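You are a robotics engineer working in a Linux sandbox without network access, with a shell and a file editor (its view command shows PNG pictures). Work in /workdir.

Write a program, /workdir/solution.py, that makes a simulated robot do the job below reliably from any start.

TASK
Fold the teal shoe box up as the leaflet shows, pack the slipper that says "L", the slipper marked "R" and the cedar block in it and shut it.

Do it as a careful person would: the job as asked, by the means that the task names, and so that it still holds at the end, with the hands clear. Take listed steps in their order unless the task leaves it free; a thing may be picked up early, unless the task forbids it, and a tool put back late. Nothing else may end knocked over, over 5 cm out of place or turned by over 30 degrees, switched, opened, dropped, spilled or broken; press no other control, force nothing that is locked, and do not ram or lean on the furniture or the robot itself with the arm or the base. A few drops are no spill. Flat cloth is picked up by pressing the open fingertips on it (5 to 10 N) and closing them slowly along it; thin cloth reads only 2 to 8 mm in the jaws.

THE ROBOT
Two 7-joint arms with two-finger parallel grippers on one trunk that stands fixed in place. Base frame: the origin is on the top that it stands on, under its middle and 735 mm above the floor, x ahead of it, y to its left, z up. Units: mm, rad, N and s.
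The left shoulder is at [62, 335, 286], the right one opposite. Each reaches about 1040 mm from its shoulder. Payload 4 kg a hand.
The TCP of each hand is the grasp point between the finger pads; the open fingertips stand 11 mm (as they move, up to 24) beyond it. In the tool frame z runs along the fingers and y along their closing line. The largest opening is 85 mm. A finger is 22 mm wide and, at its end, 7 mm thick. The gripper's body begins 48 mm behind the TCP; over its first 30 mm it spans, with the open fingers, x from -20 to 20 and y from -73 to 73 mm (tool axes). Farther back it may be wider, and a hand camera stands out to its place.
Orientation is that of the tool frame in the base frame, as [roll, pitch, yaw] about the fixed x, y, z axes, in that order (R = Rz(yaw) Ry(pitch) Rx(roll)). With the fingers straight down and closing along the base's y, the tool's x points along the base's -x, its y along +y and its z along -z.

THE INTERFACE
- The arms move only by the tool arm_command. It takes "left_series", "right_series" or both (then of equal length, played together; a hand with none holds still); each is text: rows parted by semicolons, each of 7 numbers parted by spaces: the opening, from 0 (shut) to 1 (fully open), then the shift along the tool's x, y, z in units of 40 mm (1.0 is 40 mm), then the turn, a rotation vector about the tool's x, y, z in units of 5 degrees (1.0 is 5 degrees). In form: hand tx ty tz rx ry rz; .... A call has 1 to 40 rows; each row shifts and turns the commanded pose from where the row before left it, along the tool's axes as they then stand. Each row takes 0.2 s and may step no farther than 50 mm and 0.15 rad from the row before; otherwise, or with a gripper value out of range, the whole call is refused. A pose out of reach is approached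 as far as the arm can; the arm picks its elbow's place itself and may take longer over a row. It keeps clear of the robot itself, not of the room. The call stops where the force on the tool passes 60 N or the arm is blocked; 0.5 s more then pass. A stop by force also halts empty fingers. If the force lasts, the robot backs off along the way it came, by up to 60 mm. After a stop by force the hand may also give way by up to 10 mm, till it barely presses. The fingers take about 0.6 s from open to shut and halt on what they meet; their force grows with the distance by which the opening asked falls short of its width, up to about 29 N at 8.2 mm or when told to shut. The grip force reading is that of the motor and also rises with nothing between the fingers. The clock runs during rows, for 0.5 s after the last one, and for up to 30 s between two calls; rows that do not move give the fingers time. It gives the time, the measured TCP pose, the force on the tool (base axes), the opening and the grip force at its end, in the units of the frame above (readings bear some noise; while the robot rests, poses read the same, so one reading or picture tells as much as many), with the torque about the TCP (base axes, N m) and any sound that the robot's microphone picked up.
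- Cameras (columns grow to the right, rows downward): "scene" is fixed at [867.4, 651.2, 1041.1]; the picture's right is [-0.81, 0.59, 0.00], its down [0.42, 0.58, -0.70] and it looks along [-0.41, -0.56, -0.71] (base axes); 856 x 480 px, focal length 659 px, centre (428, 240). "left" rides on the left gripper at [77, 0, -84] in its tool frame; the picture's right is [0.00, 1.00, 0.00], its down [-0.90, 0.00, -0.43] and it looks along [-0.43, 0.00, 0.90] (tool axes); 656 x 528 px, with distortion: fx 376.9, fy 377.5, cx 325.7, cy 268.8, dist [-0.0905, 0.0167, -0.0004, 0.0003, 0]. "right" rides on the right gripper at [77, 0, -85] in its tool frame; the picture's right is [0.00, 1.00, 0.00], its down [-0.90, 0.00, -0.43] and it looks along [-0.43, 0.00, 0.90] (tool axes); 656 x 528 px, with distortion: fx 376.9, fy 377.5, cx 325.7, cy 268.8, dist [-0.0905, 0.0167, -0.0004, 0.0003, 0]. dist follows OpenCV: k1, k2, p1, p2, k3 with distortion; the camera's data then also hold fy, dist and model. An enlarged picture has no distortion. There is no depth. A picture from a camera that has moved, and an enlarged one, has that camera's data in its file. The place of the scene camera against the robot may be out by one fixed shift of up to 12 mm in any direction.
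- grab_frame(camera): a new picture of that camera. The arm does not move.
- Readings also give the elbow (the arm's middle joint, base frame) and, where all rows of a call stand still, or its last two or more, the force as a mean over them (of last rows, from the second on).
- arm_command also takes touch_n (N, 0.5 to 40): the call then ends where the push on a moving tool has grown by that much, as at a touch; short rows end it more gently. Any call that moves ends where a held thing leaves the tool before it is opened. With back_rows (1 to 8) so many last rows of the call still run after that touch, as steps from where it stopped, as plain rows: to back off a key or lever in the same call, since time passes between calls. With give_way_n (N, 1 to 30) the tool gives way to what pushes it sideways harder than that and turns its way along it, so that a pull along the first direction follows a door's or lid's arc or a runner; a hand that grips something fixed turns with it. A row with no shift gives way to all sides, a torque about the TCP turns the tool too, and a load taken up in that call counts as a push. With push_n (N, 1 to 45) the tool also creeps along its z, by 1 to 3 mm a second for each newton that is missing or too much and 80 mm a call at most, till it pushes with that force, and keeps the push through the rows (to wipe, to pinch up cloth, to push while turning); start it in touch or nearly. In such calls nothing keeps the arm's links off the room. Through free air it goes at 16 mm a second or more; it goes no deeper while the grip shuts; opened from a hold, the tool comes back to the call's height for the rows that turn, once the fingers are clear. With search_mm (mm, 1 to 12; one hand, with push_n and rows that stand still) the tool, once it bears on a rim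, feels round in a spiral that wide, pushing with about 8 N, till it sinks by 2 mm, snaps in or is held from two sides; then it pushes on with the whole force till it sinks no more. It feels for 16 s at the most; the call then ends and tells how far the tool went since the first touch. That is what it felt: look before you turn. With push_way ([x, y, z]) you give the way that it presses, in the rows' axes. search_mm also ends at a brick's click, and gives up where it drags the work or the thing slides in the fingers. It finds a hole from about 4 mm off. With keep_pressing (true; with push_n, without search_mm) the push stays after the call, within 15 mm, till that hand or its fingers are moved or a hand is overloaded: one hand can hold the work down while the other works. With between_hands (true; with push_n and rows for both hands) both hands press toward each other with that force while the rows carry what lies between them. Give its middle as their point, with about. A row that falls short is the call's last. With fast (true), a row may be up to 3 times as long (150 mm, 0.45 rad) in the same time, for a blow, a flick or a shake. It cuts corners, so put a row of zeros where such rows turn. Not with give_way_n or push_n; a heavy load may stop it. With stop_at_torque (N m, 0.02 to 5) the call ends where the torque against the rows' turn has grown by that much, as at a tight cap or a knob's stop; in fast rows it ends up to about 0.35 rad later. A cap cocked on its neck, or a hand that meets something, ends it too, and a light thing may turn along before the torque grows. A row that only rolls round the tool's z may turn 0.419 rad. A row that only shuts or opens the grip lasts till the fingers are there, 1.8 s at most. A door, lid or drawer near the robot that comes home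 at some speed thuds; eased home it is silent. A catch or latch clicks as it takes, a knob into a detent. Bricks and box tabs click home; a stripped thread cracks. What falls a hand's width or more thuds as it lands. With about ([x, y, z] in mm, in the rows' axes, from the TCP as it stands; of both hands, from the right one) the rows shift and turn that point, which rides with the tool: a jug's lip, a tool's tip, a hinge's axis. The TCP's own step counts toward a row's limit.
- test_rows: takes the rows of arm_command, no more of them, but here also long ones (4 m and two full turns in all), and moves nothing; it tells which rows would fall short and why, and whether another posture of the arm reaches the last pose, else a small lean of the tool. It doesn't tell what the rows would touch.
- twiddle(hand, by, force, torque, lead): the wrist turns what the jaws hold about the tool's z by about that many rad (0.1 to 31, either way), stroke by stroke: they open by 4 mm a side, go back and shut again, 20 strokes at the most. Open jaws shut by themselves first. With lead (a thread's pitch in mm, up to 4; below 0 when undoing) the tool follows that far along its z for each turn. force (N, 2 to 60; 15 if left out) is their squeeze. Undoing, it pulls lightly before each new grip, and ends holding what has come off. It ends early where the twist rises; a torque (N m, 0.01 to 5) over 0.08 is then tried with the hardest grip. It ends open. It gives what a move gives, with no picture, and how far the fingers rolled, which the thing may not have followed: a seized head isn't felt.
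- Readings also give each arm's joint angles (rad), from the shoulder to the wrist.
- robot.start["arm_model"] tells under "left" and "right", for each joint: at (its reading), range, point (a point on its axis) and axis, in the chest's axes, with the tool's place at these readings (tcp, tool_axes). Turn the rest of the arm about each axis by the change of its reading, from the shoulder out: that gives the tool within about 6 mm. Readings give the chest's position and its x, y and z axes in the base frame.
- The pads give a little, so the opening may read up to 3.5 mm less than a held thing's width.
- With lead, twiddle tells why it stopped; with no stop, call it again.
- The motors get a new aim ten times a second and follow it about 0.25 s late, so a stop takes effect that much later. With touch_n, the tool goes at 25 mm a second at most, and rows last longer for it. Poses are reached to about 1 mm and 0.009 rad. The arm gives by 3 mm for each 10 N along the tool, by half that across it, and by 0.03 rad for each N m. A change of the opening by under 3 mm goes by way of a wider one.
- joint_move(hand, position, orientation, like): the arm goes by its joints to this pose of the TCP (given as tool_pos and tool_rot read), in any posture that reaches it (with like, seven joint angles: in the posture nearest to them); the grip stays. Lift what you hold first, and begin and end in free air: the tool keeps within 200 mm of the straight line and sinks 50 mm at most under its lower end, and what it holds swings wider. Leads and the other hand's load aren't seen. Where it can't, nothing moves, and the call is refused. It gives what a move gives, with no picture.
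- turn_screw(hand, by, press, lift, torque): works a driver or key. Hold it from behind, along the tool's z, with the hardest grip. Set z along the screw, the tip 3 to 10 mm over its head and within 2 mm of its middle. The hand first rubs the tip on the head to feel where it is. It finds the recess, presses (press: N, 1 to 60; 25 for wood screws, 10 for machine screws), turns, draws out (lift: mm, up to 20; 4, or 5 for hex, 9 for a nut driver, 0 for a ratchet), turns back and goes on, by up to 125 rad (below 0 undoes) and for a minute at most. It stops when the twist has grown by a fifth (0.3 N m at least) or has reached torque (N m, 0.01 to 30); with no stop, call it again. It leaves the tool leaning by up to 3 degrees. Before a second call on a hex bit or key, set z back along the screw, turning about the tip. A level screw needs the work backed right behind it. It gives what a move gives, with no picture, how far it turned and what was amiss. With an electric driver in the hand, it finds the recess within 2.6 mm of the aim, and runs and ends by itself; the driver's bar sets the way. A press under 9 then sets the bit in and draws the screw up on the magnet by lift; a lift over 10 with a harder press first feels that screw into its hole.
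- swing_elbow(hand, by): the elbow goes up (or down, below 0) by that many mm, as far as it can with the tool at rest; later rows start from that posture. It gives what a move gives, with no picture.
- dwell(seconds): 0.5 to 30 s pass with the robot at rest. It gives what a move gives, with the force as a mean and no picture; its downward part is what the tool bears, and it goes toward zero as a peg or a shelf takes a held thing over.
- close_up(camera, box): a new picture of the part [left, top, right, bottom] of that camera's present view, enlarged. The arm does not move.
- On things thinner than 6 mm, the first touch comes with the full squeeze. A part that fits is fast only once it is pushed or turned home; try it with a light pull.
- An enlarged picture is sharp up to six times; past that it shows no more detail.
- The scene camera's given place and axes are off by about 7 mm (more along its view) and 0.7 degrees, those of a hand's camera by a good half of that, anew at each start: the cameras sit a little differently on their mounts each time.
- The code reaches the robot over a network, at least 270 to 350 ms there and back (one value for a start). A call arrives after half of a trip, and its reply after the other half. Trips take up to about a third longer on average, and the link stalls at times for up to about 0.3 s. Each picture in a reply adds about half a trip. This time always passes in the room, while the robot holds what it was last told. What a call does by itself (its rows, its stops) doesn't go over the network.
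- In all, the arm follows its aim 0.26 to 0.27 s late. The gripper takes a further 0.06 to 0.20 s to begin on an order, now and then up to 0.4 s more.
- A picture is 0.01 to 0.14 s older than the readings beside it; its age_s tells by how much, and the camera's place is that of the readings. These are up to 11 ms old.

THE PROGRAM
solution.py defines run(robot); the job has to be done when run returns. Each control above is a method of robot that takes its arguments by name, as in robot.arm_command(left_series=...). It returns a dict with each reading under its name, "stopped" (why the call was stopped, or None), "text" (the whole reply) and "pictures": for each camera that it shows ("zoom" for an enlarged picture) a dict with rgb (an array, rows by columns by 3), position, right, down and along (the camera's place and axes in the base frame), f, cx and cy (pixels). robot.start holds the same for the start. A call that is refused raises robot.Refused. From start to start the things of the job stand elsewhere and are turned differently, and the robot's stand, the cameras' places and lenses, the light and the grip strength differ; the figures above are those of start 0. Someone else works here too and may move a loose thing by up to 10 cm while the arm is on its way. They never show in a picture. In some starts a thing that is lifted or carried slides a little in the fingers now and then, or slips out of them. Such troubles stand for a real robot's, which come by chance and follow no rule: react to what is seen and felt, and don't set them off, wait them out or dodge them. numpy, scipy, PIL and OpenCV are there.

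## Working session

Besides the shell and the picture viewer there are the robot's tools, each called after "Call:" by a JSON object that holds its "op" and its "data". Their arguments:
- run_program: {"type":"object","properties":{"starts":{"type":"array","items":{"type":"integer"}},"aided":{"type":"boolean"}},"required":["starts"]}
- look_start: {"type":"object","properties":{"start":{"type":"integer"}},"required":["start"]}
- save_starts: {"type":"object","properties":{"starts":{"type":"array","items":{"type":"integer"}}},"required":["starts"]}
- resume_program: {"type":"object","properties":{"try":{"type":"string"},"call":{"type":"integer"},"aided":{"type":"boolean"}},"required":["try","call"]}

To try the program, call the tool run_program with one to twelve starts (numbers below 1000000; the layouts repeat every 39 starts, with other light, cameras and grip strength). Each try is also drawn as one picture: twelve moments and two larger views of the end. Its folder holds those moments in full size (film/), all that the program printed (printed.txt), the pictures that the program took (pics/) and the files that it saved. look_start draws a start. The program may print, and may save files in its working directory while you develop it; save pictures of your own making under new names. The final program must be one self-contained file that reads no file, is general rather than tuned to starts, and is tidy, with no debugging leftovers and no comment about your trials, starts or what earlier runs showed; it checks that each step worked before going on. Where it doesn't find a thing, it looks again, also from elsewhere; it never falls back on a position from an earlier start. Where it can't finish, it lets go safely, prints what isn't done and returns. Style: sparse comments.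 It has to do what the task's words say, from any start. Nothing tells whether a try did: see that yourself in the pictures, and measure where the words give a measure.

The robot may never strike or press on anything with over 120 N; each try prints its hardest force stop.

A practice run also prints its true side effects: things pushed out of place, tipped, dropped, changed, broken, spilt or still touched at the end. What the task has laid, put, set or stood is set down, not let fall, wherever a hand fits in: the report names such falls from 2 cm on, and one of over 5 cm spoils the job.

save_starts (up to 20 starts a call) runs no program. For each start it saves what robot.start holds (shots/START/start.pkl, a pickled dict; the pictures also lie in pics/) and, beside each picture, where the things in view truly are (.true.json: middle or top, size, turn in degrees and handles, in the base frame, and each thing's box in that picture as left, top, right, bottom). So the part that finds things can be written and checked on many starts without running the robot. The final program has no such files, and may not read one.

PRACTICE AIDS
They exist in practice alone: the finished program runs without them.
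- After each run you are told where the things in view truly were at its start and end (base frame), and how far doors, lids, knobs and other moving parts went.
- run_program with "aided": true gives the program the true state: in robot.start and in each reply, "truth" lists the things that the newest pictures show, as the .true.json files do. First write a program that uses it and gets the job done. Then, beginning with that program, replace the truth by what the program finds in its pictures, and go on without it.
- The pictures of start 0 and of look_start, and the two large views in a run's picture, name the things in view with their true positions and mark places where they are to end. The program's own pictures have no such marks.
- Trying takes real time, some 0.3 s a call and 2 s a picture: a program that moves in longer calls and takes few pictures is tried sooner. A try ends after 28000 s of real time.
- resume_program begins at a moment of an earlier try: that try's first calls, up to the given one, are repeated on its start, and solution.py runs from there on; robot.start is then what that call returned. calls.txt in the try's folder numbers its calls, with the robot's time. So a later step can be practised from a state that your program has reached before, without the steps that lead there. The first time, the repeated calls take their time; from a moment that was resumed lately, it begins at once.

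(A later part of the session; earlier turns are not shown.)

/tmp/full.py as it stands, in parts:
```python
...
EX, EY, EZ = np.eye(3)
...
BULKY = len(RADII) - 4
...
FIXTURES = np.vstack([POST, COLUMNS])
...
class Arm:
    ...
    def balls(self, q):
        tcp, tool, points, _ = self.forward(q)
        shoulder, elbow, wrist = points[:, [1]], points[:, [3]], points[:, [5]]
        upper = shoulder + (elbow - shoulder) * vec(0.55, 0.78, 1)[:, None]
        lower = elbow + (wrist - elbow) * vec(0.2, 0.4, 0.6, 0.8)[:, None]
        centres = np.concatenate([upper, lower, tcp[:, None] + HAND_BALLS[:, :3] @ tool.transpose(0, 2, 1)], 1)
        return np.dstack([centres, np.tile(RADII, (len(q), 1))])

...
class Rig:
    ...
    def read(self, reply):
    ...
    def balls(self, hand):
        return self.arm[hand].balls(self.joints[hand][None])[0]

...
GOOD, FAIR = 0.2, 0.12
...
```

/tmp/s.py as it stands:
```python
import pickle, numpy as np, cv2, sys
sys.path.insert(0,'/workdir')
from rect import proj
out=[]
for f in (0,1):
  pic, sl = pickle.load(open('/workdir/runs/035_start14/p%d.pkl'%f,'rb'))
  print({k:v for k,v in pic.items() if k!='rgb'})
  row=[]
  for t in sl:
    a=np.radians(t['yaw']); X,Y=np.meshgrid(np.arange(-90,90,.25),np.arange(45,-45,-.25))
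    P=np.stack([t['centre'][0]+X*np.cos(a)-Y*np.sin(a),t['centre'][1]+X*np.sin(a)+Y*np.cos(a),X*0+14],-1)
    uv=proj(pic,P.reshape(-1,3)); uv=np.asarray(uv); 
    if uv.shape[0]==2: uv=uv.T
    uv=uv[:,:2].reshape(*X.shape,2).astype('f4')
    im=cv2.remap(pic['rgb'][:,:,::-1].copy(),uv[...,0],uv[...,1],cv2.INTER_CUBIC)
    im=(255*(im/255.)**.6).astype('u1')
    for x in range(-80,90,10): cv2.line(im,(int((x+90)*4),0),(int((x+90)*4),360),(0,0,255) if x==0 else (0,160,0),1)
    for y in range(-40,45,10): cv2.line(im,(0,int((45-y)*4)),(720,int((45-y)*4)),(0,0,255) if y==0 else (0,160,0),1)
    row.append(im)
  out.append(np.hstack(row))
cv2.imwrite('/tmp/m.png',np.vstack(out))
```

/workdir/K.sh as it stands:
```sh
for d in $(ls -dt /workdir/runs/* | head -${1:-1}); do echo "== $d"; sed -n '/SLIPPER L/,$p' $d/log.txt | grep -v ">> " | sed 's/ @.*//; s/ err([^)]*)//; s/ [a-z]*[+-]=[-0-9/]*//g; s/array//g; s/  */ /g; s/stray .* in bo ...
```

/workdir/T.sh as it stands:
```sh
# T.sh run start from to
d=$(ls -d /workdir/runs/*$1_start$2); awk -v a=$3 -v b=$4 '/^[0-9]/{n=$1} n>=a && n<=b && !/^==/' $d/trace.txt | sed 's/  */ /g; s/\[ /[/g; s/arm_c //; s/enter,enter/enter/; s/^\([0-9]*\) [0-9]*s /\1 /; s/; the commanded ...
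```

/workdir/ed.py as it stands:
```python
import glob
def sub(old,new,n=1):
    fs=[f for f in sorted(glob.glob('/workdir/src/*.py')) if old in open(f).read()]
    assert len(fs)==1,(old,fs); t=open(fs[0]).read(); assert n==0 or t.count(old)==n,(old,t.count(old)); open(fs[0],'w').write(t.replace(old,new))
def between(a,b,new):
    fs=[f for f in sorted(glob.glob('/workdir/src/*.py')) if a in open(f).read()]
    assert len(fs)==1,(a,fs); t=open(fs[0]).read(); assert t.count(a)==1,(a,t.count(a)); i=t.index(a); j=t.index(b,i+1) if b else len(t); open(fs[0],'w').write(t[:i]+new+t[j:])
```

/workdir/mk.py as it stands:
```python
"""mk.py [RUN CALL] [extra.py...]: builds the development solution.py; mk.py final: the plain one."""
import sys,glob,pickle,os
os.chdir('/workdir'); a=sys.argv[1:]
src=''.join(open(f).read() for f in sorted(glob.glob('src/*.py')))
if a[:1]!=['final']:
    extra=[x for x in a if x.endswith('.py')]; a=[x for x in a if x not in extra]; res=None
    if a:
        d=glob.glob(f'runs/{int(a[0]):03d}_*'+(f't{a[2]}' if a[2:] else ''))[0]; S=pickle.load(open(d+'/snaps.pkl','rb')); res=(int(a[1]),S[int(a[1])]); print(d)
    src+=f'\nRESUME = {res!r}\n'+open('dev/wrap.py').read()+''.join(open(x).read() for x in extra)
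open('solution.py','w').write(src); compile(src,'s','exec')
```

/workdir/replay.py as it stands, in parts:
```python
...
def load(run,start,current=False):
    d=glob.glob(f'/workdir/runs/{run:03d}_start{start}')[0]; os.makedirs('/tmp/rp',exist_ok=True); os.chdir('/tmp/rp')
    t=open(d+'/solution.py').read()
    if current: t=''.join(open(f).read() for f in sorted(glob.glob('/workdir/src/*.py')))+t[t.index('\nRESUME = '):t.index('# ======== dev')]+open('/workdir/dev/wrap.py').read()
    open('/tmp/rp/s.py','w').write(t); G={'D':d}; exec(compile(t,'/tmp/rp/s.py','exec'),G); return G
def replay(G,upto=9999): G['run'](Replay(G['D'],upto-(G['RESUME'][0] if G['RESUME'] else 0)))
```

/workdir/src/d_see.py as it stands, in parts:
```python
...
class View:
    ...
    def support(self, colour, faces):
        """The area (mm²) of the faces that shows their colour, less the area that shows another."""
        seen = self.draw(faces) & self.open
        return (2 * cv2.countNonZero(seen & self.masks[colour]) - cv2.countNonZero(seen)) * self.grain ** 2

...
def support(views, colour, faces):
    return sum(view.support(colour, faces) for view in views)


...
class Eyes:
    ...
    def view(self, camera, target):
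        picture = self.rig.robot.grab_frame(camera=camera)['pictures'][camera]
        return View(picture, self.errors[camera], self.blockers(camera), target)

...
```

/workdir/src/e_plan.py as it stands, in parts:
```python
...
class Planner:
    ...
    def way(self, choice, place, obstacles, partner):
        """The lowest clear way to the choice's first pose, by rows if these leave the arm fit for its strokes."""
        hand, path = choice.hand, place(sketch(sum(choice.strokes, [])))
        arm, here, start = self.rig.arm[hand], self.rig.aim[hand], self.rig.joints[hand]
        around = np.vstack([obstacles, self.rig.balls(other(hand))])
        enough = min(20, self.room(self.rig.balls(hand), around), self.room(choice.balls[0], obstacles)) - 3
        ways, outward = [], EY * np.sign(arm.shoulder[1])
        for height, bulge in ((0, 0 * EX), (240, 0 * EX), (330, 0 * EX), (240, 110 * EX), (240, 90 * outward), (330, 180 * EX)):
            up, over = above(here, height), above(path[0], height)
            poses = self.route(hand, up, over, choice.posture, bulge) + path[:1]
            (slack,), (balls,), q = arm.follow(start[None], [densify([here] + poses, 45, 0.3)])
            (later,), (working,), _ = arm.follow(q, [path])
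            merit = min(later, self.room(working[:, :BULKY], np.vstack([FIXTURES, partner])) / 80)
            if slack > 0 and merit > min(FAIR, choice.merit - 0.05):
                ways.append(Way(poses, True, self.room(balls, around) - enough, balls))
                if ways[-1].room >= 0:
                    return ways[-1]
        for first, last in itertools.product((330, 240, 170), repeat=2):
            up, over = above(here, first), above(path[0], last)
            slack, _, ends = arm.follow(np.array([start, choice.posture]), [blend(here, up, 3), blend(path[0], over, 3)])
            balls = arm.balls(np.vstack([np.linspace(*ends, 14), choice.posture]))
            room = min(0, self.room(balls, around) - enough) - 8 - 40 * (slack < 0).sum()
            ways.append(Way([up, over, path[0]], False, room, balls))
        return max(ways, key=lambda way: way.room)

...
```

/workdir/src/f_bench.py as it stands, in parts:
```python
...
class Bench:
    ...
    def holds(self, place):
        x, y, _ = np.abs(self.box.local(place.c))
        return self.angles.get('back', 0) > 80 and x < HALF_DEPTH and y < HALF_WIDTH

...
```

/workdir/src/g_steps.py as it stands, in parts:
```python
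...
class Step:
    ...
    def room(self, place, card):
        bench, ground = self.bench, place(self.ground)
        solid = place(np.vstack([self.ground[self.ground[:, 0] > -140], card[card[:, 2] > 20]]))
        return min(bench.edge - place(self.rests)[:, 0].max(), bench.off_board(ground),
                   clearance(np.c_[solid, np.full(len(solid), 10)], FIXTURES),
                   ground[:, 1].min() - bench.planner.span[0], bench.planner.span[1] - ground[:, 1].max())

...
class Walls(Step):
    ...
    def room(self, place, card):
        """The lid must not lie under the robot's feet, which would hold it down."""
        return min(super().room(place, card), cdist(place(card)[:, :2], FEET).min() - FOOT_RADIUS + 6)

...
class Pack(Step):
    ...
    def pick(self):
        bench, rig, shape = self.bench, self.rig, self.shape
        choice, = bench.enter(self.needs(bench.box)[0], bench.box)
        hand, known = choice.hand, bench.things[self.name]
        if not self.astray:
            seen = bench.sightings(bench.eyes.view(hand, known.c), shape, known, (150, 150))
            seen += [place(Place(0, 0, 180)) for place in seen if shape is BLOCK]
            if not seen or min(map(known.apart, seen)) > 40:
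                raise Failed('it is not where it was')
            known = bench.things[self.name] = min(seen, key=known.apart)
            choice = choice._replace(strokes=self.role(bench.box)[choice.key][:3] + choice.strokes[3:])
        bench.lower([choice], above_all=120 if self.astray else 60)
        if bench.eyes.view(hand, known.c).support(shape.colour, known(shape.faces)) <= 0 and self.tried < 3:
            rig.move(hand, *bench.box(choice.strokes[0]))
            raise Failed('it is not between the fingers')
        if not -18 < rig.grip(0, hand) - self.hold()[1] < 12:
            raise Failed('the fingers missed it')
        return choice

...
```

Call:
{"op": "resume_program", "data": {"try": "056_start49", "call": 214, "aided": true}}

```text
start 49: the program ran to its end; ended at 1153 s after 290 calls; force stops 0; side effects: party sandal l was dropped, not set down; slipper was let fall 10 cm into its place; slipper was let fall 3 cm into its place; picture: runs/067_start49/film.png
truly, at the start (base frame, mm): teal shoe box middle [274.0, -207.0, 2.0], turned 71.0 degrees; slipper middle [258.0, 275.0, 25.0], turned -21.0 degrees; teal shoe box inside top [270.0, -205.0, 3.0], turned 71.0 degrees; slipper middle [223.0, 189.0, 25.0], turned -24.0 degrees; cedar block middle [366.0, 181.0, 17.0], turned -108.0 degrees; teal shoe box right front ear middle [423.0, -112.0, 2.0], turned to -0.0 degrees (shut 90.0, open 0.0); teal shoe box right inner wall middle [348.0, 5.0, 2.0], turned to 0.0 degrees (shut 90.0, open 0.0); white work board middle [282.0, 215.0, 4.0], turned -112.0 degrees; teal shoe box front wall middle [377.0, -243.0, 2.0], turned to 0.0 degrees (shut 90.0, open 0.0); teal shoe box right outer wall middle [322.0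, -70.0, 2.0], turned to 0.0 degrees (shut 90.0, open 0.0); teal shoe box right wall top middle [335.0, -32.0, 2.0], turned to 0.0 degrees (shut 90.0, open 0.0); teal shoe box left front ear middle [330.0, -374.0, 2.0], turned to -0.0 degrees (shut 90.0, open 0.0); teal shoe box right back ear middle [217.0, -39.0, 2.0], turned to 0.0 degrees (shut 90.0, open 0.0); teal shoe box back wall middle [169.0, -170.0, 2.0], turned to -0.0 degrees (shut 90.0, open 0.0); teal shoe box left outer wall middle [225.0, -343.0, 2.0], turned to 0.0 degrees (shut 90.0, open 0.0)
truly, at the end (base frame, mm): teal shoe box middle [334.0, -118.0, 2.0], turned 96.0 degrees; teal shoe box left wall top middle [345.0, -223.0, 74.0], turned to 94.8 degrees (shut 90.0, open 0.0); teal shoe box right wall top middle [323.0, -13.0, 74.0], turned to 94.7 degrees (shut 90.0, open 0.0); teal shoe box left lid wing middle [338.0, -216.0, 44.0], turned to 88.9 degrees (shut 90.0, open 0.0); teal shoe box right lid wing middle [318.0, -22.0, 44.0], turned to 89.1 degrees (shut 90.0, open 0.0); teal shoe box right front ear middle [363.0, -9.0, 37.0], turned to 89.6 degrees (shut 90.0, open 0.0); teal shoe box left outer wall middle [345.0, -226.0, 38.0], turned to 89.6 degrees (shut 90.0, open 0.0); teal shoe box left front ear middle [385.0, -218.0, 37.0], turned to 89.6 degrees (shut 90.0, open 0.0); teal shoe box right outer wall middle [323.0, -10.0, 38.0], turned to 89.6 degrees (shut 90.0, open 0.0); teal shoe box left inner wall middle [345.0, -219.0, 38.0], turned to 85.0 degrees (shut 90.0, open 0.0); teal shoe box right inner wall middle [323.0, -17.0, 38.0], turned to 84.8 degrees (shut 90.0, open 0.0); teal shoe box lid middle [327.0, -119.0, 72.0], turned to 95.8 degrees (shut 90.0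, open 0.0); teal shoe box front wall middle [408.0, -110.0, 38.0], turned to 89.7 degrees (shut 90.0, open 0.0); teal shoe box tuck flap middle [402.0, -111.0, 37.0], turned to 83.4 degrees (shut 90.0, open 0.0); teal shoe box back wall middle [258.0, -126.0, 38.0], turned to 86.0 degrees (shut 90.0, open 0.0); white work board middle [282.0, 215.0, 4.0], turned -112.0 degrees
truly, parts that move: teal shoe box right front ear turns from 90 (shut) to 0 (open) degrees: -0 at the start, -0 to 89.7 on the way, 89.6 at the end; teal shoe box right inner wall turns from 90 (shut) to 0 (open) degrees: 0 at the start, 0 to 85.6 on the way, 84.8 at the end; teal shoe box front wall turns from 90 (shut) to 0 (open) degrees: 0 at the start, 0 to 89.7 on the way, 89.7 at the end; teal shoe box right outer wall turns from 90 (shut) to 0 (open) degrees: 0 at the start, 0 to 90 on the way, 89.6 at the end; teal shoe box right wall top turns from 90 (shut) to 0 (open) degrees: 0 at the start, 0 to 94.8 on the way, 94.7 at the end; teal shoe box left front ear turns from 90 (shut) to 0 (open) degrees: -0 at the start, -0 to 89.6 on the way, 89.6 at the end; teal shoe box right back ear turns from 90 (shut) to 0 (open) degrees: 0 at the start, 0 to 89.7 on the way, 89.6 at the end; teal shoe box back wall turns from 90 (shut) to 0 (open) degrees: -0 at the start, -0 to 87.2 on the way, 86 at the end
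slipper L: it slipped out of the fingers
slipper L: it slipped out of the fingers
slipper L: it is not between the fingers
slipper L: it slipped out of the fingers
cedar block: it slipped out of the fingers
cedar block: it is not between the fingers
shutting the lid: the left hand cannot get to its place
The box is folded, packed and shut.
```

```bash
cd /workdir && sh K.sh
```

```text
== /workdir/runs/067_start49
#220 511s SLIPPER L 
#229 DROPPED at 0
#231 PRINT slipper L: it slipped out of the fingers
#237 look s0.91 (380,-148,0.3) front=86/90 back=86/86 in 4273 0
#247 stray [10.9 8.8 2.2] tilt 5 [(([ 9.5, 9.8, 20. ]), 0), (([-154.7, 337.8, 25. ]), 0)]
#247 571s SLIPPER L 1
#253 PRINT slipper L: it slipped out of the fingers
#260 look s0.94 (381,-147,0.2) in 3984 0
#271 stray [ 8.3 24.7 6. ] tilt 0 [(([ 9.6, 22.6, 20. ]), 0), (([-157.2, 336.2, 25. ]), 0)]
#271 628s SLIPPER L 2
#276 PRINT slipper L: it is not between the fingers
#283 look s0.91 (382,-147,0.0) in 3940 0
#294 stray [ 8.3 25. 6. ] tilt 0 [(([10.4, 22.7, 20. ]), 0), (([-158.4, 335.8, 25. ]), 0)]
#294 683s SLIPPER L 3
#301 DROPPED at 0
#303 PRINT slipper L: it slipped out of the fingers
#309 look s0.92 (382,-147,0.1) in 4375 0
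#320 stray [11.7 -0. 6. ] tilt 0 [(([ 9.5, 0.7, 20. ]), 0), (([-157.7, 336.1, 25. ]), 0)]
#320 746s SLIPPER R 
#335 look s0.93 (382,-146,0.1) in 8680 0
#335 779s CEDAR BLOCK 
#343 DROPPED at 0
#345 PRINT cedar block: it slipped out of the fingers
#351 look s0.93 (382,-147,0.1) in 7567 1323
#361 stray [ 7.5 49.6 27. ] tilt 6 [(([ 9.9, 57.5, 38. ]), 42)]
#361 834s CEDAR BLOCK 1
#366 PRINT cedar block: it is not between the fingers
#373 look s0.92 (382,-146,0.1) in 7584 1338
#384 stray [ 8.7 49.8 25.6] tilt 7 [(([ 9.8, 57.3, 38. ]), 42)]
#384 886s CEDAR BLOCK 2
#398 look s0.93 (383,-146,0.1) in 7625 1575
#409 stray [-25.4 42. 28.6] tilt 0 [(([-27.6, 44.5, 29. ]), 30)]
#409 950s TUCK FLAP 
#427 look s0.97 (383,-145,0.1) lid=1/2 flap=34/34
#427 SHIFT to (335,-120,5.0)
#438 look s0.98 (334,-120,5.0)
#438 1009s SHUTTING THE LID 
#449 REFUSED joint_move act,steer,enter,travel,jump it found no way there; nothing moved
#450 REFUSED joint_move act,steer,enter,travel,jump it found no way there; nothing moved
#451 REFUSED joint_move act,steer,enter,arrive,jump it found no way there; nothing moved
#451 PRINT shutting the lid: the left hand cannot get to its place
#461 look s0.85 (330,-118,5.6) lid=26/24
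#461 1051s SHUTTING THE LID 1
#504 look s0.97 (333,-117,6.1) lid=93/96 flap=88/83
#504 PRINT The box is folded, packed and shut. 
#504 end 1151s cpu 20
```

```bash
cd /workdir && sh T.sh 067 49 247 254 | cut -c1-170; sh T.sh 067 49 271 277 | cut -c1-170; sh T.sh 067 49 294 301 | cut -c1-170; sh T.sh 067 49 326 331 | cut -c1-170; sh T.sh 067 49 361 367 | cut -c1-170;  sh T.sh 067 49 384 394 | cut -c1-170; sh T.sh 067 49 438 480 | cut -c1-190; ls runs/067_start49/pics/*.png | wc -l; grep -n "grab_frame" runs/067_start49/calls.txt | awk -F: '{print $2}' | awk '$1>270 && $1<280'
```

```text
248 act,pick,enter,travel,_move r [-6.3 30.5 166. ] g84.4 F[0.1 0.8 -0.3] 
249 act,pick,lower r [-2.2 33.5 129.3] g76.8 F[0.2 -0.3 -0.5] 
250 act,pick,lower r [11. 41.7 13.5] g76.8 F[0.3 -0.3 -0.3] {'touch_n': 8} 
 support 5295 of 5693
252 act,pick,grip r [11.3 41.9 9.2] g62.6 F[-0.7 -0.1 0.5] 
253 act,_move r [7.5 39.5 106.8] g0.2 F[-0.2 -0.6 -0.2] ['stopped in row 8 (right hand): the held thing left the tool
254 withdraw,grip l [10.7 420.9 289.3] g84.8 F[-0.1 -0.1 -0.7] 
272 act,pick,enter,travel,_move r [-0.2 59.9 167. ] g85.4 F[-0.3 -0.6 -0.7] 
273 act,pick,lower r [0.9 59.9 130.8] g77.3 F[-0.5 -0.8 -1.1] 
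274 act,pick,lower r [5.3 58.6 15.9] g77.3 F[0.3 -0.6 0.5] {'touch_n': 8} 
 support -2554 of 5748
276 act,pick,_move r [-1.7 59.9 167.6] g85.5 F[-0.7 0.6 0.5] 
277 withdraw,grip l [18.8 475.1 338.9] g84.8 F[0.4 -0.1 -0.5] 
295 act,pick,enter,travel,_move r [-1.2 59.1 168.4] g85.5 F[-0.5 0.8 0. ] 
296 act,pick,lower r [-0.4 58.5 130.6] g77.2 F[0.6 0.2 0.3] 
297 act,pick,lower r [3.3 59.8 13.4] g77.2 F[-0.5 0.5 -0.7] {'touch_n': 8} 
 support -3359 of 5503
299 act,pick,grip r [3.3 59.9 9.2] g63.2 F[-0.2 -0.3 -0.4] 
300 act,_move r [8.6 33.6 115.7] g63.2 F[0.4 -1. 0.1] 
301 act,_move,grip r [9.7 33.6 122.6] g85.1 F[1. 0.3 0.4] 
326 act,pick,grip r [-128.1 323. 15.4] g62.4 F[0. 0.2 0. ] 
327 act,_move r [8.1 -37.8 113.9] g62.4 F[0.6 -0.1 -0.5] 
329 act,_move r [-27.9 -31.3 46.2] g62.0 F[0.9 -0. 0.1] {'touch_n': 3} ["stopped in row 12 (right hand): touch
330 act,grip r [-27. -32.1 48.9] g71.6 F[0.3 -0.1 -0.2] 
331 act,_move r [-10.5 -47.3 179.9] g71.6 F[-0.1 -0.2 0. ] 
 enter [('left', (65, 25), 0.29), ('right', (-65, 25), 0.29)]
362 act,pick,enter,travel,_move l [8.9 65.9 192.3] g84.6 F[0.5 1.1 0.4] 
363 act,pick,lower l [9.4 59.2 123.2] g46.1 F[1. 0.4 0.7] 
364 act,pick,lower l [7.9 50.8 33.5] g46.1 F[-0.2 0.3 -0.4] {'touch_n': 8} 
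 support -20 of 2078
366 act,pick,_move l [8.8 67.8 195. ] g85.0 F[0.3 0.4 0.7] 
367 withdraw,grip l [8.8 67.6 194.4] g85.0 F[0.1 -0.2 -0.1] 
385 act,pick,enter,park,enter,travel,_move r [18.5 -333.5 338.4] g85.3 F[-0.1 0. 0.3] 
386 act,pick,enter,travel,_move l [6.1 70.3 190.3] g85.0 F[-0.9 -0.7 -0.4] 
387 act,pick,lower l [9. 61.4 122.8] g46.2 F[0.6 0.7 0.3] 
388 act,pick,lower l [10.5 49.4 32. ] g46.2 F[-0.1 -0.3 0.1] {'touch_n': 8} 
 support 104 of 2037
390 act,pick,grip l [10.5 49.2 30.2] g29.8 F[-1. -0.3 1.3] 
391 act,_move l [9.4 42.6 108.5] g29.8 F[-0.3 0.2 -0.7] 
392 act,_move l [-22.1 42.4 48. ] g29.8 F[-0.1 0.8 1.5] {'touch_n': 3} ["stopped in row 11 (left hand): touch
393 act,grip l [-21.9 42.3 48.7] g38.8 F[-0.4 -0.2 -0.3] 
394 act,_move l [-10.1 41.7 172.1] g38.8 F[-0.2 0.2 -0.9] 
 enter [('left', (65, 25), 0.3), ('right', (-65, 25), 0.29)]
439 act,steer,stage,enter l [-89.9 156.5 227.6] g50.1 F[0.1 -0.5 -0.2] r [-91.3 -156.4 227.7] g50.0 F[-0.6 0.4 0.5] 
 refined (335,-119,5.2) moved 2.0 share 0.82
442 act,steer,do l [-86.9 147. 178.6] g50.6 F[0.2 -0.1 0.3] r [-88.2 -146. 179.9] g50.0 F[-0.5 0. 0.2] 
443 act,steer,pinch,grip l [-86.6 146.1 175.2] g2.8 F[0.3 1.1 0.3] r [-87.9 -145. 175.9] g3.0 F[-0.1 -0.1 -0.1] 
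444 act,steer,do l [-38.8 94.1 178.3] g3.2 F[-0.4 -0.6 1.9] r [-37.6 -93.2 178.7] g3.4 F[-1.6 1.2 2.5] 
445 act,steer,do l [24.9 96.1 111.6] g2.8 F[0.1 -0.5 -1.2] r [25.3 -96. 112.2] g2.7 F[1.5 -0.3 4.8] 
446 act,steer,grip l [25. 96.1 111.4] g15.9 F[-0.2 -0.4 -0.2] 
447 act,steer,do l [66. 177.3 227.7] g15.9 F[-1.4 0.2 0.2] 
 enter [('left', (20, -90), 0.28)]
448 act,steer,enter,travel,_move l [65.1 177.1 329. ] g15.9 F[0.5 -0.2 0.1] 
452 withdraw,grip l [65.4 177.1 330.2] g35.6 F[-0.5 -0.5 0.5] 
453 withdraw,_move l [65.4 177.1 330.1] g35.6 F[1.3 -0.6 0.1] 
454 withdraw,grip r [25.4 -96.3 111.1] g23.0 F[-0.2 0.3 -0.7] 
455 withdraw,_move r [68.3 -96.3 145. ] g23.0 F[-1.3 0.5 -0.5] 
 enter [('left', (65, 25), 0.3), ('right', (-65, 25), 0.3)]
456 review,inspect,enter,travel,_move l [40.3 168.9 373.6] g85.1 F[-0.3 1.5 0.4] 
457 review,inspect,enter,travel,_move r [68.5 -96.3 150.5] g23.0 F[-0.2 -0.1 -0.2] 
458 joint review,inspect,enter,travel,jump r [36.5 -164.2 361.4] g23.0 F[0.7 -0.9 0.8] 
459 review,inspect,enter,travel,_move r [37.9 -168.7 373.4] g84.6 F[0.8 -0.3 0.4] 
 refined (330,-118,5.6) moved 4.8 share 0.85
 enter [('left', 0, 0.3), ('right', 0, 0.18)]
462 act,steer,stage,enter l [22.9 132. 199.2] g50.2 F[0. 0.1 -0.2] r [29.7 -112.6 195.6] g49.5 F[0.1 0.4 -0.4] 
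 refined (330,-118,5.5) moved 0.8 share 0.83
465 act,steer,do l [-4.3 125.2 156.2] g50.2 F[-1. 0.1 0.1] r [2.2 -110.2 154.3] g49.5 F[0.2 -0.6 0.7] 
466 act,steer,pinch,grip l [-5.7 126.1 153. ] g3.3 F[-0.5 4. 0. ] r [0.1 -111.5 151.4] g3.3 F[0.4 -3.5 0.1] 
467 act,steer,do l [2.8 93.1 149.4] g3.3 F[0.4 -0.5 -0.5] r [2.2 -94.2 150.5] g3.3 F[0.3 1.2 -0.2] 
468 act,steer,do l [26.4 95.6 111.5] g3.3 F[0.2 -0.1 0.2] r [25.5 -96.7 112.5] g2.6 F[-1.3 1.5 0.2] 
469 act,steer,grip l [26.2 96. 112.5] g16.0 F[0.3 0.3 -0.2] 
470 act,steer,do l [64.9 177.6 226.5] g16.0 F[-0.4 0.1 -0.3] 
 enter [('left', (20, -90), 0.28)]
471 act,steer,enter,travel,_move l [32.9 25.2 260.6] g60.4 F[0.4 0.1 0.5] 
472 act,steer,do l [32.8 25. 196.1] g61.0 F[0.3 0.7 1.5] 
473 act,steer,grip r [25.6 -96.8 112.2] g15.7 F[0.5 -0. -0.2] 
474 act,steer,do r [65.9 -176.6 228.5] g15.7 F[-0.1 0.1 0. ] 
 enter [('right', (0, 0, 90), 0.29)]
475 act,steer,enter,travel,_move r [-107.8 25.2 219.8] g0.0 F[0.1 -0.5 -0.3] 
476 act,steer,do r [-107.2 23.9 55.4] g0.0 F[-0.7 0.2 0. ] 
477 act,tuck,do r [-91. 25.3 54.2] g0.0 F[-2. 0.8 0.7] 
478 act,tuck,do l [31.6 23.7 92.4] g61.4 F[1.4 -1.1 4.1] 
479 act,tuck,do l [44.1 -0. 124.1] g0.0 F[-0.5 -0.9 -1.2] 
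480 act,tuck,press,_move l [41.2 0. 71.8] g0.0 F[1. -0.1 1.1] {'touch_n': 12} 
76
271 628.8 s grab_frame
275 641.6 s grab_frame
```

```bash
cd /workdir && python3 - <<'E'
exec(open('/workdir/ed.py').read())
sub('''        if bench.eyes.view(hand, known.c).support(shape.colour, known(shape.faces)) <= 0 and self.tried < 3:
''','''        plain_to_see = self.tried < 3 and not bench.holds(known)
        if plain_to_see and bench.eyes.view(hand, known.c).support(shape.colour, known(shape.faces)) <= 0:
''')
E
grep -c "travel,jump" runs/056*/trace.txt runs/06[23]*/trace.txt | tr '\n' ' ' | sed 's/runs.//g; s/.trace.txt//g'; echo; grep REFUSED runs/05*/log.txt runs/06*/log.txt | cut -c1-120; grep -h "travel,jump" runs/056*/trace.txt runs/06[23]*/trace.txt | awk '{print $4}' | sort | uniq -c
cat > /tmp/a.py <<'E'
exec(open('/workdir/replay.py').read())
G=load(67,49)
import builtins; P=builtins.print
def after(p,out,choice,place,*a):
    if G['spy'].calls in (447,470):
        P(G['spy'].calls,p.rig.joints[choice.hand].round(2).tolist(),choice.posture.round(2).tolist(),out.by_rows,out.room)
G['hook'](G['Planner'],'way',after)
def fol(arm,out,q,paths):
    if G['spy'].calls in (447,470) and len(q)==1: P('   ',out[0].round(2).tolist(),out[2].round(2).tolist())
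G['hook'](G['Arm'],'follow',fol)
replay(G,471); P(G['B'].rig.arm['left'].range.round(2).tolist())
E
python3 /tmp/a.py 2>&1 | tail -34 | uniq
```

```text
056_start20:1 056_start21:0 056_start22:4 056_start23:3 056_start25:4 056_start4:3 056_start48:3 056_start49:0 056_start5:3 056_start50:2 056_start51:1 056_start8:0 062_start13:0 062_start26:4 062_start27:1 062_start28:0 062_start29:0 062_start30:0 062_start31:2 062_start32:2 062_start33:2 062_start35:1 062_start36:0 062_start37:1 063_start36:1 063_start38:3 063_start8:0 
runs/060_start8/log.txt:#332 REFUSED joint_move act,pick,enter,enter,travel,jump it found no way there; nothing moved
runs/063_start36/log.txt:#369 REFUSED joint_move act,pick,enter,enter,arrive,jump it found no way there; nothing moved
runs/063_start36/log.txt:#384 REFUSED joint_move act,pick,enter,enter,arrive,jump it found no way there; nothing moved
runs/067_start49/log.txt:#449 REFUSED joint_move act,steer,enter,travel,jump it found no way there; nothing moved
runs/067_start49/log.txt:#450 REFUSED joint_move act,steer,enter,travel,jump it found no way there; nothing moved
runs/067_start49/log.txt:#451 REFUSED joint_move act,steer,enter,arrive,jump it found no way there; nothing moved
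      4 act,enter,enter,travel,jump
      5 act,pick,enter,enter,travel,jump
      1 act,raise_back,stage,enter,enter,travel,jump
     15 act,roll,enter,enter,travel,jump
      4 act,stage,enter,enter,travel,jump
      9 act,steer,stage,enter,enter,travel,jump
      1 make_room,shift,stage,enter,enter,travel,jump
      2 review,inspect,enter,enter,travel,jump
    [0.37] [[0.74, 0.71, -0.09, 0.98, -0.21, 1.67, 0.67]]
    [0.37] [[0.97, 0.73, 0.02, 1.41, -0.02, 1.0, 0.55]]
    [0.37] [[0.74, 0.71, -0.09, 0.98, -0.21, 1.67, 0.67]]
    [0.37] [[0.97, 0.73, 0.03, 1.41, -0.02, 1.0, 0.55]]
    [0.15] [[0.75, 0.71, -0.05, 0.98, -0.23, 1.68, 0.69]]
    [0.37] [[0.99, 0.73, 0.06, 1.41, -0.05, 1.0, 0.57]]
    [0.19] [[0.75, 0.71, -0.07, 0.98, -0.22, 1.67, 0.68]]
    [0.37] [[0.98, 0.73, 0.04, 1.41, -0.03, 1.0, 0.56]]
    [0.37] [[0.75, 0.71, -0.07, 0.98, -0.23, 1.67, 0.68]]
    [0.37] [[0.98, 0.73, 0.04, 1.41, -0.04, 1.0, 0.56]]
    [-1.0] [[0.93, 0.72, 0.34, 0.99, -0.46, 1.73, 0.83]]
    [0.31] [[1.19, 0.76, 0.43, 1.42, -0.34, 1.04, 0.79]]
447 [0.79, 0.46, 0.33, 1.49, -0.27, 1.42, -0.48] [0.55, 0.77, -0.54, 0.97, 0.06, 1.66, 0.49] False -8
    [0.37] [[0.74, 0.71, -0.09, 0.98, -0.21, 1.67, 0.67]]
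    [0.37] [[0.97, 0.73, 0.02, 1.41, -0.02, 1.0, 0.55]]
    [0.37] [[0.74, 0.71, -0.09, 0.98, -0.21, 1.67, 0.67]]
    [0.37] [[0.97, 0.73, 0.03, 1.41, -0.02, 1.0, 0.55]]
    [0.15] [[0.75, 0.71, -0.05, 0.98, -0.23, 1.68, 0.69]]
    [0.37] [[0.99, 0.73, 0.06, 1.41, -0.05, 1.0, 0.57]]
    [0.19] [[0.75, 0.71, -0.07, 0.98, -0.22, 1.67, 0.68]]
    [0.37] [[0.98, 0.73, 0.04, 1.41, -0.03, 1.0, 0.56]]
    [0.37] [[0.75, 0.71, -0.07, 0.98, -0.23, 1.67, 0.68]]
    [0.37] [[0.98, 0.73, 0.04, 1.41, -0.04, 1.0, 0.56]]
    [-1.0] [[0.93, 0.72, 0.34, 0.99, -0.46, 1.73, 0.83]]
    [0.31] [[1.19, 0.76, 0.43, 1.42, -0.34, 1.04, 0.79]]
447 [0.79, 0.46, 0.33, 1.49, -0.27, 1.42, -0.48] [0.55, 0.77, -0.54, 0.97, 0.06, 1.66, 0.49] False -8
shutting the lid: the left hand cannot get to its place
    [0.39] [[0.72, 0.7, -0.13, 1.0, -0.19, 1.66, 0.65]]
    [0.39] [[0.95, 0.73, -0.01, 1.42, 0.01, 0.99, 0.51]]
470 [0.77, 0.44, 0.29, 1.52, -0.25, 1.4, -0.51] [0.54, 0.76, -0.55, 0.99, 0.06, 1.64, 0.48] True 30.80975427538263
    [0.39] [[0.72, 0.7, -0.13, 1.0, -0.19, 1.66, 0.65]]
    [0.39] [[0.95, 0.73, -0.01, 1.42, 0.01, 0.99, 0.51]]
470 [0.77, 0.44, 0.29, 1.52, -0.25, 1.4, -0.51] [0.54, 0.76, -0.55, 0.99, 0.06, 1.64, 0.48] True 30.80975427538263
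[[-3.05, 3.05], [-2.2, 2.2], [-3.05, 3.05], [0.03, 2.53], [-3.05, 3.05], [-2.04, 2.04], [-3.05, 3.05]]
```

```bash
cd /workdir && python3 - <<'E'
exec(open('/workdir/ed.py').read())
sub('''        ways, outward = [], EY * np.sign(arm.shoulder[1])
''','''        ways, outward, beside = [], EY * np.sign(arm.shoulder[1]), np.vstack([FIXTURES, partner])
        at_best = min(choice.merit, self.room(choice.balls[:, :BULKY], beside) / 80)
''')
sub('''            merit = min(later, self.room(working[:, :BULKY], np.vstack([FIXTURES, partner])) / 80)
            if slack > 0 and merit > min(FAIR, choice.merit - 0.05):
''','''            merit = min(later, self.room(working[:, :BULKY], beside) / 80)
            if slack > 0 and merit > min(FAIR, at_best - 0.05):
''')
E
python3 mk.py
```

```text
(no output)
```

Call:
{"op": "run_program", "data": {"starts": [75,114,53,45,40,41,60,61,73,77,95,96], "aided": true}}

```text
start 75: the program ran to its end; ended at 1105 s after 467 calls; force stops 1, the hardest at 61 N; side effects: none; picture: runs/068_start75/film.png
truly, at the start (base frame, mm): teal shoe box middle [154.0, 124.0, 2.0], turned -80.0 degrees; slipper middle [285.0, -304.0, 25.0], turned -80.0 degrees; slipper middle [193.0, -318.0, 25.0], turned -83.0 degrees; cedar block middle [259.0, -445.0, 17.0], turned -167.0 degrees; box leaflet middle [636.0, 52.0, 133.0], turned -93.0 degrees; teal shoe box right lid wing middle [393.0, 38.0, 2.0], turned to 0.0 degrees (shut 90.0, open 0.0); teal shoe box right back ear middle [285.0, 5.0, 2.0], turned to 0.0 degrees (shut 90.0, open 0.0); teal shoe box right inner wall middle [192.0, -97.0, 2.0], turned to 0.0 degrees (shut 90.0, open 0.0); teal shoe box lid middle [370.0, 161.0, 2.0], turned to 0.0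 degrees (shut 90.0, open 0.0); teal shoe box tuck flap middle [474.0, 179.0, 2.0], turned to -0.0 degrees (shut 90.0, open 0.0); teal shoe box right wall top middle [185.0, -58.0, 2.0], turned to 0.0 degrees (shut 90.0, open 0.0); teal shoe box right outer wall middle [179.0, -19.0, 2.0], turned to 0.0 degrees (shut 90.0, open 0.0); teal shoe box back wall middle [263.0, 142.0, 2.0], turned to -0.0 degrees (shut 90.0, open 0.0); white work board middle [246.0, -356.0, 4.0], turned -171.0 degrees
truly, at the end (base frame, mm): teal shoe box right wall top middle [316.0, 104.0, 74.0], turned to 94.7 degrees (shut 90.0, open 0.0); teal shoe box left wall top middle [316.0, -107.0, 74.0], turned to 94.7 degrees (shut 90.0, open 0.0); teal shoe box right lid wing middle [311.0, 96.0, 44.0], turned to 89.2 degrees (shut 90.0, open 0.0); teal shoe box left lid wing middle [311.0, -99.0, 44.0], turned to 89.2 degrees (shut 90.0, open 0.0); teal shoe box right front ear middle [356.0, 104.0, 37.0], turned to 89.6 degrees (shut 90.0, open 0.0); teal shoe box right outer wall middle [316.0, 107.0, 38.0], turned to 89.6 degrees (shut 90.0, open 0.0); teal shoe box left front ear middle [356.0, -106.0, 37.0], turned to 89.6 degrees (shut 90.0, open 0.0); teal shoe box left outer wall middle [316.0, -110.0, 38.0], turned to 89.6 degrees (shut 90.0, open 0.0); teal shoe box right inner wall middle [316.0, 100.0, 38.0], turned to 84.7 degrees (shut 90.0, open 0.0); teal shoe box left inner wall middle [316.0, -103.0, 38.0], turned to 84.7 degrees (shut 90.0, open 0.0); teal shoe box lid middle [310.0, -1.0, 72.0], turned to 94.8 degrees (shut 90.0, open 0.0); teal shoe box front wall middle [390.0, -1.0, 38.0], turned to 89.4 degrees (shut 90.0, open 0.0); teal shoe box tuck flap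 middle [385.0, -1.0, 37.0], turned to 84.5 degrees (shut 90.0, open 0.0); teal shoe box back wall middle [240.0, -1.0, 38.0], turned to 87.0 degrees (shut 90.0, open 0.0); box leaflet middle [636.0, 52.0, 133.0], turned -93.0 degrees; white work board middle [247.0, -357.0, 4.0], turned -172.0 degrees
truly, parts that move: teal shoe box right lid wing turns from 90 (shut) to 0 (open) degrees: 0 at the start, -1.7 to 93.3 on the way, 89.2 at the end; teal shoe box right back ear turns from 90 (shut) to 0 (open) degrees: 0 at the start, 0 to 169.3 on the way, 89.6 at the end; teal shoe box right inner wall turns from 90 (shut) to 0 (open) degrees: 0 at the start, 0 to 108.4 on the way, 84.7 at the end; teal shoe box lid turns from 90 (shut) to 0 (open) degrees: 0 at the start, -19.6 to 94.8 on the way, 94.8 at the end; teal shoe box tuck flap turns from 90 (shut) to 0 (open) degrees: -0 at the start, -0.2 to 107.3 on the way, 84.5 at the end; teal shoe box right wall top turns from 90 (shut) to 0 (open) degrees: 0 at the start, 0 to 156.1 on the way, 94.7 at the end; teal shoe box right outer wall turns from 90 (shut) to 0 (open) degrees: 0 at the start, 0 to 90 on the way, 89.6 at the end; teal shoe box back wall turns from 90 (shut) to 0 (open) degrees: -0 at the start, -0.2 to 91 on the way, 87 at the end
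slipper R: it slipped out of the fingers
The box is folded, packed and shut.

start 114: the program ran to its end; ended at 1097 s after 468 calls; force stops 0; side effects: none; picture: runs/068_start114/film.png
truly, at the start (base frame, mm): teal shoe box middle [154.0, 124.0, 2.0], turned -80.0 degrees; slipper middle [285.0, -304.0, 25.0], turned -80.0 degrees; slipper middle [193.0, -318.0, 25.0], turned -83.0 degrees; cedar block middle [259.0, -445.0, 17.0], turned -167.0 degrees; white work board middle [246.0, -356.0, 4.0], turned -171.0 degrees; teal shoe box right lid wing middle [393.0, 38.0, 2.0], turned to 0.0 degrees (shut 90.0, open 0.0); teal shoe box right back ear middle [285.0, 6.0, 2.0], turned to 0.0 degrees (shut 90.0, open 0.0); box leaflet middle [636.0, 53.0, 133.0], turned -93.0 degrees; teal shoe box lid middle [370.0, 161.0, 2.0], turned to 0.0 degrees (shut 90.0, open 0.0); teal shoe box back wall middle [263.0, 143.0, 2.0], turned to -0.0 degrees (shut 90.0, open 0.0); teal shoe box right wall top middle [185.0, -58.0, 2.0], turned to 0.0 degrees (shut 90.0, open 0.0); teal shoe box right outer wall middle [179.0, -19.0, 2.0], turned to 0.0 degrees (shut 90.0, open 0.0); teal shoe box right inner wall middle [192.0, -97.0, 2.0], turned to 0.0 degrees (shut 90.0, open 0.0); teal shoe box tuck flap middle [474.0, 179.0, 2.0], turned to -0.0 degrees (shut 90.0, open 0.0); teal shoe box left lid wing middle [351.0, 284.0, 2.0], turned to 0.0 degrees (shut 90.0, open 0.0)
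truly, at the end (base frame, mm): teal shoe box right wall top middle [320.0, 211.0, 74.0], turned to 93.8 degrees (shut 90.0, open 0.0); teal shoe box left wall top middle [301.0, 2.0, 74.0], turned to 94.5 degrees (shut 90.0, open 0.0); teal shoe box right lid wing middle [316.0, 204.0, 44.0], turned to 88.2 degrees (shut 90.0, open 0.0); teal shoe box left lid wing middle [298.0, 9.0, 44.0], turned to 88.3 degrees (shut 90.0, open 0.0); teal shoe box right front ear middle [361.0, 207.0, 37.0], turned to 89.6 degrees (shut 90.0, open 0.0); teal shoe box left front ear middle [341.0, -2.0, 37.0], turned to 89.6 degrees (shut 90.0, open 0.0); teal shoe box right outer wall middle [321.0, 214.0, 38.0], turned to 89.7 degrees (shut 90.0, open 0.0); teal shoe box left outer wall middle [301.0, -2.0, 38.0], turned to 89.7 degrees (shut 90.0, open 0.0); teal shoe box right inner wall middle [320.0, 208.0, 38.0], turned to 86.5 degrees (shut 90.0, open 0.0); teal shoe box left inner wall middle [301.0, 5.0, 38.0], turned to 85.8 degrees (shut 90.0, open 0.0); teal shoe box lid middle [306.0, 107.0, 72.0], turned to 93.8 degrees (shut 90.0, open 0.0); teal shoe box front wall middle [385.0, 100.0, 38.0], turned to 89.0 degrees (shut 90.0, open 0.0); teal shoe box tuck flap middle [380.0, 100.0, 37.0], turned to 85.6 degrees (shut 90.0, open 0.0); teal shoe box back wall middle [236.0, 113.0, 38.0], turned to 88.0 degrees (shut 90.0, open 0.0); box leaflet middle [636.0, 53.0, 133.0], turned -93.0 degrees
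truly, parts that move: teal shoe box right lid wing turns from 90 (shut) to 0 (open) degrees: 0 at the start, -2 to 94.6 on the way, 88.2 at the end; teal shoe box right back ear turns from 90 (shut) to 0 (open) degrees: 0 at the start, 0 to 170.5 on the way, 89.6 at the end; teal shoe box lid turns from 90 (shut) to 0 (open) degrees: 0 at the start, -21 to 93.8 on the way, 93.8 at the end; teal shoe box back wall turns from 90 (shut) to 0 (open) degrees: -0 at the start, -0.3 to 91.4 on the way, 88 at the end; teal shoe box right wall top turns from 90 (shut) to 0 (open) degrees: 0 at the start, 0 to 155.7 on the way, 93.8 at the end; teal shoe box right outer wall turns from 90 (shut) to 0 (open) degrees: 0 at the start, 0 to 90 on the way, 89.7 at the end; teal shoe box right inner wall turns from 90 (shut) to 0 (open) degrees: 0 at the start, 0 to 110.3 on the way, 86.5 at the end; teal shoe box tuck flap turns from 90 (shut) to 0 (open) degrees: -0 at the start, -0 to 110.6 on the way, 85.6 at the end
slipper R: it slipped out of the fingers
slipper R: it slipped out of the fingers
slipper R: the left hand cannot get to its place
The box is folded, packed and shut.

start 53: the program ran to its end; ended at 754 s after 333 calls; force stops 0; side effects: none; picture: runs/068_start53/film.png
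truly, at the start (base frame, mm): teal shoe box middle [280.0, -57.0, 2.0], turned 103.0 degrees; slipper middle [218.0, 381.0, 25.0], turned 21.0 degrees; teal shoe box inside top [276.0, -58.0, 3.0], turned 103.0 degrees; slipper middle [250.0, 293.0, 25.0], turned 18.0 degrees; cedar block middle [361.0, 383.0, 17.0], turned -66.0 degrees; teal shoe box front wall middle [388.0, -33.0, 2.0], turned to 0.0 degrees (shut 90.0, open 0.0); teal shoe box right front ear middle [356.0, 103.0, 2.0], turned to -0.0 degrees (shut 90.0, open 0.0); teal shoe box right outer wall middle [248.0, 84.0, 2.0], turned to 0.0 degrees (shut 90.0, open 0.0); teal shoe box right wall top middle [239.0, 123.0, 2.0], turned to 0.0 degrees (shut 90.0, open 0.0); white work board middle [276.0, 352.0, 4.0], turned -70.0 degrees; teal shoe box left front ear middle [418.0, -168.0, 2.0], turned to -0.0 degrees (shut 90.0, open 0.0); teal shoe box right inner wall middle [230.0, 161.0, 2.0], turned to 0.0 degrees (shut 90.0, open 0.0); teal shoe box left outer wall middle [313.0, -198.0, 2.0], turned to 0.0 degrees (shut 90.0, open 0.0); teal shoe box back wall middle [172.0, -82.0, 2.0], turned to -0.0 degrees (shut 90.0, open 0.0); teal shoe box right back ear middle [143.0, 54.0, 2.0], turned to 0.0 degrees (shut 90.0, open 0.0); teal shoe box left wall top middle [322.0, -237.0, 2.0], turned to 0.0 degrees (shut 90.0, open 0.0)
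truly, at the end (base frame, mm): teal shoe box left wall top middle [313.0, -105.0, 74.0], turned to 94.7 degrees (shut 90.0, open 0.0); teal shoe box right wall top middle [312.0, 106.0, 74.0], turned to 94.8 degrees (shut 90.0, open 0.0); teal shoe box left lid wing middle [309.0, -97.0, 44.0], turned to 88.5 degrees (shut 90.0, open 0.0); teal shoe box right lid wing middle [308.0, 98.0, 44.0], turned to 89.2 degrees (shut 90.0, open 0.0); teal shoe box right front ear middle [352.0, 106.0, 37.0], turned to 89.6 degrees (shut 90.0, open 0.0); teal shoe box left front ear middle [353.0, -104.0, 37.0], turned to 89.6 degrees (shut 90.0, open 0.0); teal shoe box left outer wall middle [313.0, -108.0, 38.0], turned to 89.7 degrees (shut 90.0, open 0.0); teal shoe box right outer wall middle [312.0, 109.0, 38.0], turned to 89.6 degrees (shut 90.0, open 0.0); teal shoe box left inner wall middle [313.0, -101.0, 38.0], turned to 85.4 degrees (shut 90.0, open 0.0); teal shoe box right inner wall middle [312.0, 102.0, 38.0], turned to 84.7 degrees (shut 90.0, open 0.0); teal shoe box lid middle [308.0, 0.0, 72.0], turned to 94.0 degrees (shut 90.0, open 0.0); teal shoe box front wall middle [386.0, 1.0, 38.0], turned to 89.5 degrees (shut 90.0, open 0.0); teal shoe box tuck flap middle [381.0, 1.0, 37.0], turned to 85.4 degrees (shut 90.0, open 0.0); teal shoe box back wall middle [237.0, 0.0, 38.0], turned to 87.8 degrees (shut 90.0, open 0.0); white work board middle [276.0, 352.0, 4.0], turned -70.0 degrees
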